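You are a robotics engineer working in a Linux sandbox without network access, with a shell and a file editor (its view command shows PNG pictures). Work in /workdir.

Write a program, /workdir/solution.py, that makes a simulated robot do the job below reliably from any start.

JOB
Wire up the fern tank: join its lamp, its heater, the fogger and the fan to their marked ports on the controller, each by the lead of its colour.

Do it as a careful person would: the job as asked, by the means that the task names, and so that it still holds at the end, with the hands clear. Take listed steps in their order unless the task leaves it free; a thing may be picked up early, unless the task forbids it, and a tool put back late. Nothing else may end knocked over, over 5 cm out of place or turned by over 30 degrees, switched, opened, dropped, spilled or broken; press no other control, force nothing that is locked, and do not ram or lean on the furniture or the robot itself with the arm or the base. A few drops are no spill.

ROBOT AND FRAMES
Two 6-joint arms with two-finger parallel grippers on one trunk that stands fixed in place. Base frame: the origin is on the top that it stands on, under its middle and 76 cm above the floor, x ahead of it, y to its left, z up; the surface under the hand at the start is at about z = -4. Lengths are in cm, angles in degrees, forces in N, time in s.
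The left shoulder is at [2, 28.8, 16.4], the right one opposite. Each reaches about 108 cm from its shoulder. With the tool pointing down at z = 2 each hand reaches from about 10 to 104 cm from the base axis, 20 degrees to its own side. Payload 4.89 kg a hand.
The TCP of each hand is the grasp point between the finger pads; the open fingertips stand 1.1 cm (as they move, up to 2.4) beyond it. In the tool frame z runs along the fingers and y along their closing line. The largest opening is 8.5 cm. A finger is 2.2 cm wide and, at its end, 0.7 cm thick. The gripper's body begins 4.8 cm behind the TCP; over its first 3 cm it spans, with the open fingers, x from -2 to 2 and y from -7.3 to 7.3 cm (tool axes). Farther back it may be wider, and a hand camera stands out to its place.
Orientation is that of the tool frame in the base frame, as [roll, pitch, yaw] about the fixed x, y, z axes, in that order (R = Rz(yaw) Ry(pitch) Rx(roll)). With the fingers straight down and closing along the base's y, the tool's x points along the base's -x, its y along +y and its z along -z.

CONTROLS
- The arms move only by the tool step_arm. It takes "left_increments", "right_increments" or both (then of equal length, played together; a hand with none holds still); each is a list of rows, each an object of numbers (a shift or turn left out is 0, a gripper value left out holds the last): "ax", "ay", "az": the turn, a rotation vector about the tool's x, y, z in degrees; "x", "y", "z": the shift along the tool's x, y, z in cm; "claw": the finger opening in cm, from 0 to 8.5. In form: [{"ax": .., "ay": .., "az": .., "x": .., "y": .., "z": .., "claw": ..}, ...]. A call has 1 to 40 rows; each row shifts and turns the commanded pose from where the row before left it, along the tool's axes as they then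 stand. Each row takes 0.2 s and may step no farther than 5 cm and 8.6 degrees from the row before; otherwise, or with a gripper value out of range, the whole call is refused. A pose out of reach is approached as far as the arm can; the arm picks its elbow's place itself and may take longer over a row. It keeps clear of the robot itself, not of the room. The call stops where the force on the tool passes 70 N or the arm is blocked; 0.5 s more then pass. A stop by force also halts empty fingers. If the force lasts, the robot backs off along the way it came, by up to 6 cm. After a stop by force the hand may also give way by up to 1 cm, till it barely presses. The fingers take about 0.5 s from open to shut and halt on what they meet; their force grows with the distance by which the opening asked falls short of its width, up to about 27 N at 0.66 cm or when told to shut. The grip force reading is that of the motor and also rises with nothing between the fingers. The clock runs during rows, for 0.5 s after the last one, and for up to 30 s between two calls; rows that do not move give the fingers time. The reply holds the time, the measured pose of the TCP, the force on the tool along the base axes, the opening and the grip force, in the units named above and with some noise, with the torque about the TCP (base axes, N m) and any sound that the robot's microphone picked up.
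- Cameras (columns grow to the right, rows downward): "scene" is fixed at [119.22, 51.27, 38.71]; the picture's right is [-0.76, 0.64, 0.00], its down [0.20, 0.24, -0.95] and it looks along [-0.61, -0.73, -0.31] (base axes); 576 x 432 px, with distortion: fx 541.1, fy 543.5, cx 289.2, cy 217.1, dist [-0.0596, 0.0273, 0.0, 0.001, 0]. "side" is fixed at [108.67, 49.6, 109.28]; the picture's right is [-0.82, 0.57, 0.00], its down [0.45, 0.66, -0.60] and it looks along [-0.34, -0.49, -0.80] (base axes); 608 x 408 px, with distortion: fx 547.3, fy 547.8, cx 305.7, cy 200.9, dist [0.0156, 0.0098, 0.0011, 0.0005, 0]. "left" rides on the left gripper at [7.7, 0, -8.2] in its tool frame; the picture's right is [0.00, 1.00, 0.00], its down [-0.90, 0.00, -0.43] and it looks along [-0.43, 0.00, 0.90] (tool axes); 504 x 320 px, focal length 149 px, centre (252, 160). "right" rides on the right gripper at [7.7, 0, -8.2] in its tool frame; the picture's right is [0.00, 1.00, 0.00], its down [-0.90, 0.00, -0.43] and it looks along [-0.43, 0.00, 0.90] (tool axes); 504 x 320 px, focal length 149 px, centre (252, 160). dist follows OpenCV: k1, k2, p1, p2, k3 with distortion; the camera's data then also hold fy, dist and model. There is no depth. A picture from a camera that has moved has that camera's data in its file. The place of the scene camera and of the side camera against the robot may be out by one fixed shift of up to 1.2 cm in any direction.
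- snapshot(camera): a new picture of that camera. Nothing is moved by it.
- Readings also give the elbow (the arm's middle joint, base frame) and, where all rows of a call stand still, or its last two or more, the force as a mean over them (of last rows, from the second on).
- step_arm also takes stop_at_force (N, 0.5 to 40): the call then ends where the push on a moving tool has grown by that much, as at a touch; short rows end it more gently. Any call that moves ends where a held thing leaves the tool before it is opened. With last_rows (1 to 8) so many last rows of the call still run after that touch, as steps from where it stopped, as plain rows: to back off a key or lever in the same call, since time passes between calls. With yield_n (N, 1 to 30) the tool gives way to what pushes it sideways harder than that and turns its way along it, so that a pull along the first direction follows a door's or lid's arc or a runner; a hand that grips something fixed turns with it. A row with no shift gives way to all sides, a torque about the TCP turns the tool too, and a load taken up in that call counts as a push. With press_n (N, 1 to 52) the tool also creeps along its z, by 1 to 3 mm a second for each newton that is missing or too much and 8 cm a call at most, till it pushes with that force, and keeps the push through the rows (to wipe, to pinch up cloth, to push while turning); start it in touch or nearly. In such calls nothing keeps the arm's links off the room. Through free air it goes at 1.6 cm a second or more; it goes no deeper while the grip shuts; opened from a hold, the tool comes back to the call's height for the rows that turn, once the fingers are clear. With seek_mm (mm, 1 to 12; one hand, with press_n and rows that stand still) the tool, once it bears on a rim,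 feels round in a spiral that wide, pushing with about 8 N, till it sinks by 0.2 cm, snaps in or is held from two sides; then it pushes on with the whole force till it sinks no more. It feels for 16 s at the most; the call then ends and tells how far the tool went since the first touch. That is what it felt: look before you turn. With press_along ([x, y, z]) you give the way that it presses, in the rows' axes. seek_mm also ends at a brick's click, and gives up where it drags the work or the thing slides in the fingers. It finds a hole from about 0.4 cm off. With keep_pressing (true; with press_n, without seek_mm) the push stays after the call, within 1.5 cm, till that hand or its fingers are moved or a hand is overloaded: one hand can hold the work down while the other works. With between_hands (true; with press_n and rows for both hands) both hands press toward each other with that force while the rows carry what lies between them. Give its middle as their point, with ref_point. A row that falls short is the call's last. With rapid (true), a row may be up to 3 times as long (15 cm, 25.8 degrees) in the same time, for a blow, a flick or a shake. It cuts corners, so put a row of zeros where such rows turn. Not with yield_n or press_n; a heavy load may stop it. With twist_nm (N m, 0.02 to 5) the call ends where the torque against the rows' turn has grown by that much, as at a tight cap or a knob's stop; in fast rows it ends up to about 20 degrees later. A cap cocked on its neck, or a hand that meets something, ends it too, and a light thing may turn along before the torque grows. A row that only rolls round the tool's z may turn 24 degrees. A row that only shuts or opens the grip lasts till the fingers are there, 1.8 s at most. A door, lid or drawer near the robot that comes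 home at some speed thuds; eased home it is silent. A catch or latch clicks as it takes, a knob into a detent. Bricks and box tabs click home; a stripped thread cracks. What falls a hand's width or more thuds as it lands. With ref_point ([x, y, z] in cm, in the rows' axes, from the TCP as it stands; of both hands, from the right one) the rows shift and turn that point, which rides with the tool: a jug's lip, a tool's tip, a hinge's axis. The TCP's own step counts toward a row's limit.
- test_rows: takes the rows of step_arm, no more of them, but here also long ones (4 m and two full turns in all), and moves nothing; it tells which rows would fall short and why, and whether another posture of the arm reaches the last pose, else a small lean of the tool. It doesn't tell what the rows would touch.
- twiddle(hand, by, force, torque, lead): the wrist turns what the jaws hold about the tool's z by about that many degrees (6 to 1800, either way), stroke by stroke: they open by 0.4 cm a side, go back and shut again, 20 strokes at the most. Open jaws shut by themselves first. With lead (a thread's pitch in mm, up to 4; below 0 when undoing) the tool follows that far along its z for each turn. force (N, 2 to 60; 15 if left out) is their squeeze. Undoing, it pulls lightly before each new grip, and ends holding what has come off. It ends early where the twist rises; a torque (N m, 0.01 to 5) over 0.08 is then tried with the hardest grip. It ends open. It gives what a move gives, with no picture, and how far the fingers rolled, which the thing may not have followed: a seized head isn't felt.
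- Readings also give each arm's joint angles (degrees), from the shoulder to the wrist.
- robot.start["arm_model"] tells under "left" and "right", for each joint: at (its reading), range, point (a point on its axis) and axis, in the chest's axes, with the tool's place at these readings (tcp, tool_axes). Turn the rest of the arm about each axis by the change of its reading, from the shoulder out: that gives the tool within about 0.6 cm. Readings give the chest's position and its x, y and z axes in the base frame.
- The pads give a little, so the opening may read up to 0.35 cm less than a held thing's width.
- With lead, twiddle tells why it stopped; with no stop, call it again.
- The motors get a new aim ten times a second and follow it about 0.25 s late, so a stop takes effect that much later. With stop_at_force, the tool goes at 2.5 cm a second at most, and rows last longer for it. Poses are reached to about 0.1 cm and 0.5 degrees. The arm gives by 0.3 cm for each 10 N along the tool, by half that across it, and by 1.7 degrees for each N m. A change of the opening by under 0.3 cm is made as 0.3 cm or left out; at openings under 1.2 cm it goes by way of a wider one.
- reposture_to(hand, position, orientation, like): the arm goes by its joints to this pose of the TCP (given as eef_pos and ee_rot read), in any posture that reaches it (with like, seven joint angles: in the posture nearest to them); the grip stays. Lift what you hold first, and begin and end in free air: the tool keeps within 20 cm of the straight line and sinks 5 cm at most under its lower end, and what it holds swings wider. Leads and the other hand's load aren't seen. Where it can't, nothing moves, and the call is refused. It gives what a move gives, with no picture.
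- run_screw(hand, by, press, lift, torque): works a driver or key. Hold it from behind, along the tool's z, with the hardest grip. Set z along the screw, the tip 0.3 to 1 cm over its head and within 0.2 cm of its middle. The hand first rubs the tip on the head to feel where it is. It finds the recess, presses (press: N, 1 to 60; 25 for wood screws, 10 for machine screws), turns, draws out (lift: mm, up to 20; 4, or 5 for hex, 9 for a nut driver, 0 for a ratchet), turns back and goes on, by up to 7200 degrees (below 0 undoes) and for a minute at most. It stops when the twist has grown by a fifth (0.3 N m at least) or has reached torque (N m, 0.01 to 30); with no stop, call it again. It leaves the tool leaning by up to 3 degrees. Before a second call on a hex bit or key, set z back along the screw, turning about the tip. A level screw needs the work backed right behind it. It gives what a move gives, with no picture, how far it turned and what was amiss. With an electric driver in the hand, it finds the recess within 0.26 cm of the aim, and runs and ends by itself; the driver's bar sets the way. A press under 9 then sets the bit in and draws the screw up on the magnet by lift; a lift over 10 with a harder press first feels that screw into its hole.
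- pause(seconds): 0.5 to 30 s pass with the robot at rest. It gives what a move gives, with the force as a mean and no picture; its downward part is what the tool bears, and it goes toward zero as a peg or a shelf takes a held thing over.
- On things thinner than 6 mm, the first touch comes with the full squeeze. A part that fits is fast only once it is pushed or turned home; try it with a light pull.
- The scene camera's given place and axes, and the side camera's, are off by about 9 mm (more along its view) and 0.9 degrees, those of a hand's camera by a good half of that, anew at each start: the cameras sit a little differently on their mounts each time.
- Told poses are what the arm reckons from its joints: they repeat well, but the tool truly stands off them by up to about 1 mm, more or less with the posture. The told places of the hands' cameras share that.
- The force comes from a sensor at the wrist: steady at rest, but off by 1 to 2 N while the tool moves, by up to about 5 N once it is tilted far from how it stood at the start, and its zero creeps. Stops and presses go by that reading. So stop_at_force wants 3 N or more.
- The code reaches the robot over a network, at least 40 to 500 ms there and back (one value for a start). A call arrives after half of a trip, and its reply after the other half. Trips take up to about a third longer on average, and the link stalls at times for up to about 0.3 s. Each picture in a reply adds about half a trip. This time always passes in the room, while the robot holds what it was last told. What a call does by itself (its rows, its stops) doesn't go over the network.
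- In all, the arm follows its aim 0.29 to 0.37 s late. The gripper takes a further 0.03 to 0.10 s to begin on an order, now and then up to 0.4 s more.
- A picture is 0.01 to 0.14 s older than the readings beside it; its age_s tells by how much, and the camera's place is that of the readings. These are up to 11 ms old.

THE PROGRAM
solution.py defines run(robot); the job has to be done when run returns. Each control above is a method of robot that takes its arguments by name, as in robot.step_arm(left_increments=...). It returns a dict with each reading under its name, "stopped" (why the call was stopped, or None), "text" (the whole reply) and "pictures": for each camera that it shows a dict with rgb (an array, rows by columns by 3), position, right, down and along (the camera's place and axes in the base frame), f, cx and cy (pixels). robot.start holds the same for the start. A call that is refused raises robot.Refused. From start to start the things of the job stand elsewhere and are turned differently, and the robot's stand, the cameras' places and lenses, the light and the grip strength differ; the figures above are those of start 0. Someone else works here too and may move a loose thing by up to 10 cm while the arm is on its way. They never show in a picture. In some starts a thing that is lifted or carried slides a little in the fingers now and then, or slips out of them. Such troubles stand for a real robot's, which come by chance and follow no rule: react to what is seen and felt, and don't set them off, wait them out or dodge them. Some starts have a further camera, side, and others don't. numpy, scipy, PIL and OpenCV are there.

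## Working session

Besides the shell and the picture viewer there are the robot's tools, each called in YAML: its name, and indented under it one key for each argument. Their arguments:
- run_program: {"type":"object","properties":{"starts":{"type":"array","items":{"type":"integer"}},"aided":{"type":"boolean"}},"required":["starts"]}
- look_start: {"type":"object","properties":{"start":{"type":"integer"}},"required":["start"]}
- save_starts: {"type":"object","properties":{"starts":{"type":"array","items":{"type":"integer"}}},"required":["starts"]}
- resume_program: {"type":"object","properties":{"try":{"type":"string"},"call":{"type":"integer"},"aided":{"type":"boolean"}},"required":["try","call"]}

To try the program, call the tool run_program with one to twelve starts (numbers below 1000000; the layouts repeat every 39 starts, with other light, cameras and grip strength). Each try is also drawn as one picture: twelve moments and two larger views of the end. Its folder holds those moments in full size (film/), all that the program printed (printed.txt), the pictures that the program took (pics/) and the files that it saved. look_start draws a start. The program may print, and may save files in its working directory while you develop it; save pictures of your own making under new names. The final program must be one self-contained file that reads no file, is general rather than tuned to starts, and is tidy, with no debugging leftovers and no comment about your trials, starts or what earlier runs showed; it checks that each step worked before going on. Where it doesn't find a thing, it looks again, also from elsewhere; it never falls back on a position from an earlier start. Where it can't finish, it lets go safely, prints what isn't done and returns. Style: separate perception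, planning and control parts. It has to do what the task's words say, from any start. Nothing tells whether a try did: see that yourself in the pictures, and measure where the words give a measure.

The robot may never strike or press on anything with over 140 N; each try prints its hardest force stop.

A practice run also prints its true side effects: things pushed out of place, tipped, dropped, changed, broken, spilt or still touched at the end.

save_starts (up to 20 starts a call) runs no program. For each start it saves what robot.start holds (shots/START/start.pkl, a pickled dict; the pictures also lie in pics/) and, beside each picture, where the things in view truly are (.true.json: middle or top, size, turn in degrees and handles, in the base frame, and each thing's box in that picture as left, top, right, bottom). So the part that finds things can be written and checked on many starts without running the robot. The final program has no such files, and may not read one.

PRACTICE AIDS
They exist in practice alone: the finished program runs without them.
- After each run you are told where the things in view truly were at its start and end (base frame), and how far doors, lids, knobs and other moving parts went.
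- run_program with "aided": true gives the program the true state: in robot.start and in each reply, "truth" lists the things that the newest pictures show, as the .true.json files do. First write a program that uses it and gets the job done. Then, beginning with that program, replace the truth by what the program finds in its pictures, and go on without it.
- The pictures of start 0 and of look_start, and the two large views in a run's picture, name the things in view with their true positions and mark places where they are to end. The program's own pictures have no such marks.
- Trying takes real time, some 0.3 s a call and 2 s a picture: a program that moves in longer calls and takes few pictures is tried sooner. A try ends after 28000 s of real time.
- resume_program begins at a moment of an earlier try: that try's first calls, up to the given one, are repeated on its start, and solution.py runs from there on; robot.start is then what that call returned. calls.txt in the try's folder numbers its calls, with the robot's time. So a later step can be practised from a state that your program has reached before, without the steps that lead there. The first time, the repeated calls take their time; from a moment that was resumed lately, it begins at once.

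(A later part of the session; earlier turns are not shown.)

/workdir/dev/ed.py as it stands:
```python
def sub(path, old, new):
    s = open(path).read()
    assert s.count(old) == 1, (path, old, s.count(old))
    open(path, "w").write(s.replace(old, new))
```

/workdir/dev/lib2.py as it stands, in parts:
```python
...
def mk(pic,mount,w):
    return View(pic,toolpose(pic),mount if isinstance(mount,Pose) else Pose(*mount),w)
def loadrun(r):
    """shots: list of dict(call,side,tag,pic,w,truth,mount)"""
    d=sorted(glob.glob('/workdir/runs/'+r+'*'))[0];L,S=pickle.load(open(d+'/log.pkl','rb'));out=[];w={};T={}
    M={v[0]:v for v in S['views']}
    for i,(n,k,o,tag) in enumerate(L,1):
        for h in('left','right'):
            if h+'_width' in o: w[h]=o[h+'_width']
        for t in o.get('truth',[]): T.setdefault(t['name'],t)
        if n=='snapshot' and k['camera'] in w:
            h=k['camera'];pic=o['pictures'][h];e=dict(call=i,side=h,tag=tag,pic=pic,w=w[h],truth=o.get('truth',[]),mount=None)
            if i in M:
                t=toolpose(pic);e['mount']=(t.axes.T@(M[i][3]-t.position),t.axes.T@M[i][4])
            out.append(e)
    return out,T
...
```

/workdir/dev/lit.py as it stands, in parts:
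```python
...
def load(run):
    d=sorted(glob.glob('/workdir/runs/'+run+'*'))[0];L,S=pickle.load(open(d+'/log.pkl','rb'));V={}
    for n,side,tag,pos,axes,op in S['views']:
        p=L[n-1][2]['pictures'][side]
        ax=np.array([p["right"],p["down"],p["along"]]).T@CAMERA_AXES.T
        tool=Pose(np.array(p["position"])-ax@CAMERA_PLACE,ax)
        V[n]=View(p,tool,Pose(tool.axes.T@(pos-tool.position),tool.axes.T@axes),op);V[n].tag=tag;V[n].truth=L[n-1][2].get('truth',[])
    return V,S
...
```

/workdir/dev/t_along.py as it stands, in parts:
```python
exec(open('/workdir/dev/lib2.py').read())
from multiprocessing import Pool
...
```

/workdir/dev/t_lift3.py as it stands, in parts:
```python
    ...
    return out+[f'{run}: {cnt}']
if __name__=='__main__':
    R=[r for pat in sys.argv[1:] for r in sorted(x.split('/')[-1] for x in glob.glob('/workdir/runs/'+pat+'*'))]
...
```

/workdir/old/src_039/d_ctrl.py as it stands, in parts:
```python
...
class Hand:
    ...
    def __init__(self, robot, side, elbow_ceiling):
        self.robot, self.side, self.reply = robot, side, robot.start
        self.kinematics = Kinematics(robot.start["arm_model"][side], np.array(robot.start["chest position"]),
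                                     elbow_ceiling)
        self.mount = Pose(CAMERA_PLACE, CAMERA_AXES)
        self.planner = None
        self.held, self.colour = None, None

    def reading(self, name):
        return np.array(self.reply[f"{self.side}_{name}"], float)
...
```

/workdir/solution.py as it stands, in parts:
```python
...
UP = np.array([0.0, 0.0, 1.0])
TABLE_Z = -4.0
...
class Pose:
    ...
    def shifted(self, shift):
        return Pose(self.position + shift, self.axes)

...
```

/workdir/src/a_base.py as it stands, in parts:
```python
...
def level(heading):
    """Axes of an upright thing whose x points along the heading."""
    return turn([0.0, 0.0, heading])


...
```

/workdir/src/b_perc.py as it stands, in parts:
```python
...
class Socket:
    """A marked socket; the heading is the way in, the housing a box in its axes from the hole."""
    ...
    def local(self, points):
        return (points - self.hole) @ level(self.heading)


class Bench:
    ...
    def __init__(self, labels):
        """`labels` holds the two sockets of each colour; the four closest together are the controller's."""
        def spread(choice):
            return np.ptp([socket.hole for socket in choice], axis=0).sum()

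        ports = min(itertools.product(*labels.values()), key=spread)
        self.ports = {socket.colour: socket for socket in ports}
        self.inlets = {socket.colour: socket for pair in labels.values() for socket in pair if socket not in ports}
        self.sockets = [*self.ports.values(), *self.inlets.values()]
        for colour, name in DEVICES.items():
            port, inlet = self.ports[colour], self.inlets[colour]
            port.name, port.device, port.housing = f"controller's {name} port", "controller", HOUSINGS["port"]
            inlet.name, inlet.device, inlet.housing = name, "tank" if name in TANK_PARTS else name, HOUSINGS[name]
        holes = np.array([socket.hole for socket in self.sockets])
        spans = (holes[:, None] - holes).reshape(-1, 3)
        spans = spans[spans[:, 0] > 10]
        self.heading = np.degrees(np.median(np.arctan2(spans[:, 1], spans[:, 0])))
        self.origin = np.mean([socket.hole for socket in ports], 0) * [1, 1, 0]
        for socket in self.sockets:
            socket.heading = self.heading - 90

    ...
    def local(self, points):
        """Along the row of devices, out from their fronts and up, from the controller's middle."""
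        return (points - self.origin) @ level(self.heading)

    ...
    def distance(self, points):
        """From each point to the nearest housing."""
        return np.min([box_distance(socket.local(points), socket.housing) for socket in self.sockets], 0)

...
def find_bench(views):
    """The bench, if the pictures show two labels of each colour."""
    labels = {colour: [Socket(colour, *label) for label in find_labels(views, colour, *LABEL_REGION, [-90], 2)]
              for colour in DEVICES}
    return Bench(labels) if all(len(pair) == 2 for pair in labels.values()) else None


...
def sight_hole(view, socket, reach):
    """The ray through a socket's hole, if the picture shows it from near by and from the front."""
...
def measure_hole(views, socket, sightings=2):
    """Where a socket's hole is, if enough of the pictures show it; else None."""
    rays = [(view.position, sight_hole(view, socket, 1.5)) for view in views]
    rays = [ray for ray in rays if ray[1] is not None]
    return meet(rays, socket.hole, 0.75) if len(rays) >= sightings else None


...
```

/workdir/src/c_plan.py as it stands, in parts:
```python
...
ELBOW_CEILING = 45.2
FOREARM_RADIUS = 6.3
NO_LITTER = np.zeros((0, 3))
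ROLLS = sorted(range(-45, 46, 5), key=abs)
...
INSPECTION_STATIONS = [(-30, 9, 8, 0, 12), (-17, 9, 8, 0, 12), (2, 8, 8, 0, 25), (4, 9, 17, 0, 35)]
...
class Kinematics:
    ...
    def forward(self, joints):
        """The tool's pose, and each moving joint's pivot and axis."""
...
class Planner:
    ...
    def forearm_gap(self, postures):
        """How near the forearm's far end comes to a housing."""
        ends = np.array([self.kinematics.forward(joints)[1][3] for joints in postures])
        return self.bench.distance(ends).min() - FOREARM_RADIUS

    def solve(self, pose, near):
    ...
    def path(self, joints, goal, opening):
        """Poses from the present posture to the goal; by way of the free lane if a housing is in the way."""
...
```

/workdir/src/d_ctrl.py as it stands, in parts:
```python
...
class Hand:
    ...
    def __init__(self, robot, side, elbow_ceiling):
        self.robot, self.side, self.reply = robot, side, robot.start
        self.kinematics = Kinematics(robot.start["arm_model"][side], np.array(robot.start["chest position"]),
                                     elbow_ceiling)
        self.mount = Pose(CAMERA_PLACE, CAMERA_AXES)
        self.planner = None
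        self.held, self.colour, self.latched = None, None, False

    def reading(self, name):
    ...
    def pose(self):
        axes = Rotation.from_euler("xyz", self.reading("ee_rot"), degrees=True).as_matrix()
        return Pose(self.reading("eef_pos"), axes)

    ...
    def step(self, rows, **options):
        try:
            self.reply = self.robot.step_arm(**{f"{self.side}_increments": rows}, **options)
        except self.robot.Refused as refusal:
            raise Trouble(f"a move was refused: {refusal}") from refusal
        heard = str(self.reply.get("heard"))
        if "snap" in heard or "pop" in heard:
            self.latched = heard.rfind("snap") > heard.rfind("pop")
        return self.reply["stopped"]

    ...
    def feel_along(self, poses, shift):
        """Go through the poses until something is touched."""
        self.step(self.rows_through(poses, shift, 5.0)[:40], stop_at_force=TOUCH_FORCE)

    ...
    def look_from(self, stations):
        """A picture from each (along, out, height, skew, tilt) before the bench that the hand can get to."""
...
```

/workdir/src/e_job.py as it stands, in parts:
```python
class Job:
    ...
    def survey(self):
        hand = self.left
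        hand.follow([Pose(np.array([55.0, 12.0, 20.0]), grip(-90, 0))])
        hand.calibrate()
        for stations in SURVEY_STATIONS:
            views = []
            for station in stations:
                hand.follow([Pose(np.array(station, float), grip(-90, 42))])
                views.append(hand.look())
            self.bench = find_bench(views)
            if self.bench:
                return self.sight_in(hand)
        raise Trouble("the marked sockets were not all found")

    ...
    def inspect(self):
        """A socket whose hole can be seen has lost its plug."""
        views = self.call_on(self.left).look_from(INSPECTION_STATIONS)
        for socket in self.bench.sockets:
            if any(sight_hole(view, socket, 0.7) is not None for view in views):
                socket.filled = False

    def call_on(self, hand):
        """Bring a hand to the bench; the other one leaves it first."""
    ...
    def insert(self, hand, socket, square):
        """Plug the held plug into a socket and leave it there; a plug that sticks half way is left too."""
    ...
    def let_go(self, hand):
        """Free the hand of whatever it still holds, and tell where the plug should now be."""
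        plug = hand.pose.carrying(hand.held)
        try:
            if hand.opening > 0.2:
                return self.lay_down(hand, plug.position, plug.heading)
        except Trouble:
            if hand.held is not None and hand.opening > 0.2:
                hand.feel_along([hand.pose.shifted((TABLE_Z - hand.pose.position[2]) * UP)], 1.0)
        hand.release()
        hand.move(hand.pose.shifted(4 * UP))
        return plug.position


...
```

```bash
cd /workdir && cat > dev/t_insp.py <<'EOF'
"""offline test of the final inspection"""
exec(open('/workdir/dev/lib2.py').read())
import os,multiprocessing as mp
def emp(views,s,shifts,reach):
    return any(sight_hole(v,Socket(s.colour,s.hole+k*level(s.heading)[:,1],s.heading),reach) is not None for k in shifts for v in views)
def one(d):
    r=os.path.basename(d)
    try: shots,T=loadrun(r)
    except Exception as e: return None
    insp=[s for s in shots if s['tag']=='inspect'][:4]
    if len(insp)<4: return None
    first=[s for s in shots if s['side']=='left'][:11]
    mount=insp[0]['mount']
    sv=[mk(s['pic'],mount,s['w']) for s in first if s['tag']==''][2:5]
    bench=find_bench(sv)
    if bench is None: return r+' no bench'
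    si=[mk(s['pic'],mount,s['w']) for s in first if s['tag']=='sight_in']
    for s in bench.sockets:
        h=measure_hole(si,s)
        if h is not None: s.hole=h
    views=[mk(s['pic'],mount,s['w']) for s in insp]
    out=[]
    for name,shifts,reach in (('old',(0,),.7),('side',(0,1,-1,2,-2),.7),('side9',(0,1.2,-1.2,2.4,-2.4),.9),('1.1',(0,),1.1)):
        hits=[s.name.replace("controller's ","") for s in bench.sockets if emp(views,s,shifts,reach)]
        if hits: out.append(f'{name}:{hits}')
    return r+' '+' '.join(out) if out else None
if __name__=='__main__':
    D=[d for p in sys.argv[1:] for d in sorted(glob.glob('/workdir/runs/'+p+'*')) if os.path.exists(d+'/log.pkl')]
    print(len(D))
    with mp.Pool(2) as P:
        for x in P.imap(one,D):
            if x: print(x)
EOF
time python dev/t_insp.py 04 05 060
```

```text
84
041_start10 old:['fan port'] side:['fan port'] side9:['fan port'] 1.1:['fan port']
041_start28 old:['fan port', 'lamp', 'fogger', 'fan'] side:['fan port', 'lamp', 'fogger', 'fan'] side9:['fan port', 'lamp', 'fogger', 'fan'] 1.1:['fan port', 'lamp', 'fogger', 'fan']
054_start576 old:['lamp'] side:['lamp'] side9:['lamp'] 1.1:['lamp']
054_start607 old:['heater port'] side:['heater port', 'fogger'] side9:['heater port', 'fogger'] 1.1:['heater port']
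058_start1021 side:['lamp'] side9:['lamp'] 1.1:['lamp']
060_start662 old:['lamp'] side:['lamp'] side9:['lamp'] 1.1:['lamp']
060_start670 old:['lamp'] side:['lamp'] side9:['lamp'] 1.1:['lamp']
real	1m34.473s
user	2m56.795s
sys	0m5.621s
```

```bash
cd /workdir && python - <<'EOF'
import pickle
for r,cs in (('060_start670',(414,415,416,417,418,419)),('060_start674',(76,77,78,79))):
    L,S=pickle.load(open(f'runs/{r}/log.pkl','rb'))
    for c in cs:
        n,k,o,tag=L[c-1]
        if n=='step_arm':
            h='left' if 'left_increments' in k else 'right'
            print(r,c,tag,h,o[h+'_eef_pos'],o[h+'_ee_rot'],o[h+'_elbow'],[l for l in o['text'].split('\n') if 'leant' in l])
    print(S['bench'])
EOF
cat runs/060_start670/printed.txt | cut -c1-200 | tail -45; cat runs/060_start674/printed.txt | cut -c1-200
```

```text
060_start670 414 drag_clear right [98.83, 4.02, 3.12] [-179.9, 45.0, -160.4] [44.98, -27.98, 25.91] []
060_start670 415 drag_clear right [98.81, 4.03, 3.1] [-180.0, 45.0, -160.4] [44.98, -27.98, 25.91] []
060_start670 416 drag_clear right [98.79, 4.13, -1.24] [180.0, 45.1, -160.4] [45.48, -27.71, 22.9] ['the right forearm leant on something, up to 15 N']
060_start670 417 drag_clear right [98.88, 4.13, -1.11] [-179.7, 45.1, -160.2] [45.48, -27.71, 22.9] ['the right forearm leant on something, up to 26 N']
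060_start670 418 drag_clear right [92.14, -2.07, 2.73] [179.6, 44.9, -160.7] [42.21, -30.9, 35.7] ['the right forearm leant on something, up to 18 N']
060_start670 419 drag_clear right [92.14, -2.05, 2.69] [179.6, 44.9, -160.7] [42.18, -30.8, 35.7] []
(array([ 76.84384654, -22.27522087,   0.        ]), np.float64(0.507426978076659))
060_start674 76 lay_down right [100.25, -9.11, 7.03] [154.1, 13.9, 125.8] [45.01, -33.1, 30.78] []
060_start674 78  right [99.63, -8.95, 4.24] [152.9, 14.5, 125.5] [44.9, -33.02, 30.99] ['the right forearm leant on something, up to 78 N']
060_start674 79  right [99.63, -8.93, 4.26] [153.0, 14.5, 125.6] [44.9, -33.0, 30.89] []
(array([ 76.06208408, -21.92196796,   0.        ]), np.float64(-2.7815820838830803))
 FALL #55 heater
Taking the red lead again: the plug has slid in the fingers.
Taking the red lead again: the plug needs a better grasp.
 FALL #120 lamp
 ! #121 insert thud  
Taking the yellow lead again: the plug has slid in the fingers.
Taking the yellow lead again: the plug could not be taken where it lay.
 DRAG #147
Taking the yellow lead again: the fingers missed the plug.
 DRAG #168
Taking the yellow lead again: the plug could not be taken where it lay.
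 DRAG #186
Taking the yellow lead again: the fingers missed the plug.
 DRAG #209
Taking the yellow lead again: the fingers missed the plug.
Taking the yellow lead again: the plug needs a better grasp.
Taking the yellow lead again: the plug could not be taken where it lay.
 ! #416 drag_clear   leant
 ! #417 drag_clear   leant
 ! #418 drag_clear   leant
 DRAG #419
Taking the yellow lead again: the fingers missed the plug.
 DRAG #440
Taking the yellow lead again: the plug needs a better grasp.
 ! #456 lay_down  row 7 ( 
All four leads are plugged in at both ends.
end 1076.8 s 490 calls; filled 8
 FALL #55 heater
Taking the red lead again: the plug has slid in the fingers.
Taking the red lead again: the plug needs a better grasp.
 ! #78   row 9 ( leant
Taking the red lead again: the plug needs a better grasp.
 ! #90 lay_down  row 5 ( 
Taking the red lead again: the plug could not be taken where it lay.
 ! #103 drag_clear  row 11  
 DRAG #106
 ! #113 pick  row 18  
 ! #114 pick  row 5 ( 
Taking the red lead again: the fingers missed the plug.
 DRAG #126
 FALL #161 lamp
Taking the yellow lead again: the plug has slid in the fingers.
Taking the yellow lead again: the plug could not be taken where it lay.
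 DRAG #188
 FALL #336 fogger
Taking the blue lead again: the plug has slid in the fingers.
All four leads are plugged in at both ends.
end 766.1 s 391 calls; filled 8
```

```bash
cd /workdir && cat > dev/t_fore.py <<'EOF'
exec(open('/workdir/dev/lib2.py').read())
import os
st=pickle.load(open(sorted(glob.glob('/workdir/shots/*/start.pkl'))[0],'rb'))
K={h:Kinematics(st['arm_model'][h],np.array(st['chest position']),99) for h in('left','right')}
for d in [d for p in sys.argv[1:] for d in sorted(glob.glob('/workdir/runs/'+p+'*')) if os.path.exists(d+'/log.pkl')]:
    r=os.path.basename(d);shots,T=loadrun(r);L,S=pickle.load(open(d+'/log.pkl','rb'))
    first=[s for s in shots if s['side']=='left'][:11]
    bench=find_bench([mk(s['pic'],first[-1]['mount'],s['w']) for s in first if s['tag']==''][2:5])
    if bench is None: continue
    R=[]
    for i,(n,k,o,tag) in enumerate(L,1):
        if n!='step_arm': continue
        h='left' if 'left_increments' in k else 'right'
        P,piv,_=K[h].forward(np.array(o[h+'_joint angles']))
        sh=np.array(o[h+'_eef_pos'])-P.position
        pts=np.linspace(piv[2],piv[3],11)+sh;D=bench.distance(pts)
        R.append((D[:8].min(),i,tag,h,D,'leant' in o['text'],pts[D.argmin()]))
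    R.sort(key=lambda x:x[0])
    print(r,f'{R[0][0]:.1f}',R[0][1:4],R[0][4].round(0))
    for x in R:
        if x[5]: print('   LEANT',x[1:4],x[4].round(1),bench.local(x[6]).round(0))
EOF
python dev/t_fore.py 055 058 060 2>&1 | cut -c1-170
```

```text
055_start640 11.2 (48, 'pick', 'right') [17. 15. 14. 12. 11. 11. 13. 15. 15. 13. 11.]
055_start641 11.2 (49, 'pick', 'right') [17. 15. 14. 12. 11. 12. 13. 16. 15. 13. 10.]
055_start642 11.4 (48, 'pick', 'right') [17. 16. 14. 12. 11. 12. 13. 16. 15. 13. 11.]
055_start643 13.7 (53, 'pick', 'right') [20. 18. 16. 14. 14. 14. 15. 17. 15. 13. 10.]
055_start644 11.9 (49, 'pick', 'right') [18. 16. 14. 13. 12. 12. 14. 16. 15. 13. 10.]
055_start645 11.4 (48, 'pick', 'right') [17. 16. 14. 12. 11. 12. 13. 15. 15. 13. 10.]
055_start646 11.4 (52, 'pick', 'right') [17. 15. 14. 12. 11. 12. 14. 16. 15. 13. 10.]
055_start647 10.7 (48, 'pick', 'right') [16. 14. 13. 11. 11. 11. 13. 16. 14. 13. 10.]
055_start648 11.6 (48, 'pick', 'right') [17. 16. 14. 12. 12. 12. 14. 16. 15. 13. 10.]
055_start649 10.9 (52, 'pick', 'right') [16. 14. 13. 11. 11. 12. 14. 16. 14. 13. 10.]
055_start650 14.8 (53, 'pick', 'right') [24. 21. 19. 17. 15. 15. 15. 17. 16. 13. 11.]
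055_start651 15.1 (53, 'pick', 'right') [22. 20. 18. 16. 15. 15. 16. 18. 16. 13. 10.]
058_start1021 6.6 (453, 'drag_clear', 'right') [ 9.  8.  7.  7.  8. 11. 13. 12. 11. 10.  9.]
058_start652 14.3 (59, 'insert', 'right') [15. 15. 14. 15. 17. 19. 20. 16. 13. 10.  7.]
058_start653 13.5 (62, 'insert', 'right') [15. 14. 14. 14. 15. 17. 20. 17. 13. 10.  7.]
058_start654 12.4 (52, 'pick', 'right') [19. 17. 15. 13. 12. 13. 14. 16. 15. 13. 11.]
058_start655 12.0 (62, 'insert', 'right') [14. 13. 12. 12. 13. 15. 17. 19. 15. 11.  8.]
058_start656 12.5 (49, 'pick', 'right') [19. 17. 15. 14. 13. 13. 14. 16. 15. 14. 10.]
060_start1021 6.9 (103, 'drag_clear', 'right') [10.  9.  8.  7.  8. 10. 13. 12. 11. 10. 10.]
060_start661 9.8 (169, 'pick', 'right') [12. 11. 10. 10. 11. 13. 16. 16. 14. 10.  7.]
060_start662 12.3 (73, 'pick', 'right') [16. 14. 13. 12. 13. 14. 16. 18. 15. 11.  7.]
060_start665 8.4 (114, 'pick', 'right') [11. 10.  9.  8.  9. 11. 14. 16. 16. 13. 11.]
060_start670 4.0 (416, 'drag_clear', 'right') [ 8.  6.  5.  4.  6.  9. 10.  9.  8.  7.  7.]
   LEANT (416, 'drag_clear', 'right') [ 7.8  6.4  5.   4.   5.7  8.8 10.   8.9  8.   7.5  7.2] [-21.  -2.  19.]
   LEANT (417, 'drag_clear', 'right') [ 7.8  6.4  5.   4.1  5.8  8.9 10.1  9.   8.1  7.6  7.3] [-21.  -2.  19.]
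   LEANT (418, 'drag_clear', 'right') [20.8 18.4 16.1 13.8 11.5  9.8  9.5 10.6 12.9 10.6  8.3] [-4.  0. 13.]
060_start674 5.4 (103, 'drag_clear', 'right') [ 9.  8.  6.  5.  7.  9. 12. 11. 10. 10. 10.]
   LEANT (78, '', 'right') [16.1 14.9 13.7 13.  13.4 14.9 17.1 18.7 14.9 11.1  7.4] [ 6. -3. 20.]
```

```bash
cd /workdir && cat runs/060_start1021/printed.txt | cut -c1-160; python - <<'EOF'
import pickle
L,S=pickle.load(open('/workdir/runs/060_start1021/log.pkl','rb'))
print([v[0] for v in S['views'] if v[2]=='inspect'])
EOF
```

```text
 FALL #78 lamp
Taking the yellow lead again: the plug has slid in the fingers.
Taking the yellow lead again: the plug could not be taken where it lay.
 DRAG #105
 MOVED #118 aim fern tank 0.5,2.5,0.0,353.0
 ! #118 aim pop  
 MOVED #134 insert fern tank -0.1,-1.0,0.4,0.0
 ! #151 insert thud  
Taking the yellow lead again: the plug needs a better grasp.
Taking the yellow lead again: the plug could not be taken where it lay.
 DRAG #347
Taking the yellow lead again: the plug needs a better grasp.
Taking the yellow lead again: the plug needs a better grasp.
Taking the yellow lead again: the fingers missed the plug.
 DRAG #400
Taking the yellow lead again: the fingers missed the plug.
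 DRAG #414
Taking the yellow lead again: the fingers missed the plug.
 DRAG #428
Taking the yellow lead again: the fingers missed the plug.
 DRAG #458
Taking the yellow lead again: the fingers missed the plug.
 DRAG #472
Taking the yellow lead again: the plug needs a better grasp.
 MOVED #546 insert fern tank -0.3,-0.9,0.2,3.0
 MOVED #547 insert fern tank 0.1,1.5,-0.6,0.0
 MOVED #554 insert fern tank -0.1,-1.1,0.5,1.0
 MOVED #574 insert fern tank -0.1,1.0,-0.5,0.0
 MOVED #581 insert fern tank 0.0,-0.9,0.4,0.0
 MOVED #621 insert fern tank -0.1,-1.1,0.3,0.0
 MOVED #624 insert fern tank 0.1,1.8,-0.7,0.0
 MOVED #631 insert fern tank -0.1,-1.0,0.5,1.0
 MOVED #643 insert fern tank 0.0,1.0,-0.5,0.0
 MOVED #645 insert fern tank -0.1,-1.1,0.5,1.0
 ! #646 insert thud  
 MOVED #647 insert fern tank 0.0,1.1,-0.5,0.0
Not done: no plug in the lamp, the heater.
end 1229.9 s 664 calls; filled 6
[325, 327, 329, 331, 434, 436, 438, 440, 657, 659, 661, 663]
```

```bash
cd /workdir && cat dev/ed.py && python - <<'EOF'
import sys;sys.path.insert(0,'dev')
from ed import sub
sub('src/c_plan.py','FOREARM_RADIUS = 6.3\n','FOREARM_RADII = np.linspace(4.6, 6.3, 10)\n')
sub('src/c_plan.py','''        """How near the forearm's far end comes to a housing."""
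        ends = np.array([self.kinematics.forward(joints)[1][3] for joints in postures])
        return self.bench.distance(ends).min() - FOREARM_RADIUS
''','''        """How near the forearm comes to a housing."""
        pivots = np.array([self.kinematics.forward(joints)[1] for joints in postures])
        middles = np.linspace(pivots[:, 2], pivots[:, 3], len(FOREARM_RADII), axis=1)
        return (self.bench.distance(middles) - FOREARM_RADII).min()
''')
sub('src/e_job.py','''            if hand.held is not None and hand.opening > 0.2:
                hand.feel_along([hand.pose.shifted((TABLE_Z - hand.pose.position[2]) * UP)], 1.0)
''','''            below = (hand.pose.shifted(-drop * UP) for drop in np.arange(1.0, hand.pose.position[2] - TABLE_Z))
            descent = list(itertools.takewhile(hand.planner.reaches, below))
            if descent and hand.held is not None and hand.opening > 0.2:
                hand.feel_along(descent, 1.0)
''')
sub('src/e_job.py','''        """A socket whose hole can be seen has lost its plug."""
        views = self.call_on(self.left).look_from(INSPECTION_STATIONS)
        for socket in self.bench.sockets:
            if any(sight_hole(view, socket, 0.7) is not None for view in views):
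''','''        """A socket whose hole can be seen has lost its plug; what pulls a plug out may also shift its device."""
        views = self.call_on(self.left).look_from(INSPECTION_STATIONS)
        reach = 1.6 if self.left.heard_pop or self.right.heard_pop else 0.7
        for socket in self.bench.sockets:
            if any(sight_hole(view, socket, reach) is not None for view in views):
''')
sub('src/d_ctrl.py','''        self.held, self.colour, self.latched = None, None, False
''','''        self.held, self.colour = None, None
        self.latched, self.heard_pop = False, False
''')
sub('src/d_ctrl.py','''        heard = str(self.reply.get("heard"))
''','''        heard = str(self.reply.get("heard"))
        self.heard_pop |= "pop" in heard
''')
EOF
grep -n FOREARM src/*.py; mkdir -p old/src_061 && cp src/*.py old/src_061/; cat src/[a-e]_*.py > solution.py; python -c "import solution"; awk 'length>120' solution.py; python -m pyflakes solution.py 2>&1 | head; wc solution.py
```

```text
def sub(path, old, new):
    s = open(path).read()
    assert s.count(old) == 1, (path, old, s.count(old))
    open(path, "w").write(s.replace(old, new))
src/c_plan.py:11:FOREARM_RADII = np.linspace(4.6, 6.3, 10)
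src/c_plan.py:148:        middles = np.linspace(pivots[:, 2], pivots[:, 3], len(FOREARM_RADII), axis=1)
src/c_plan.py:149:        return (self.bench.distance(middles) - FOREARM_RADII).min()
python3.13: No module named pyflakes
 1417  7942 68338 solution.py
```

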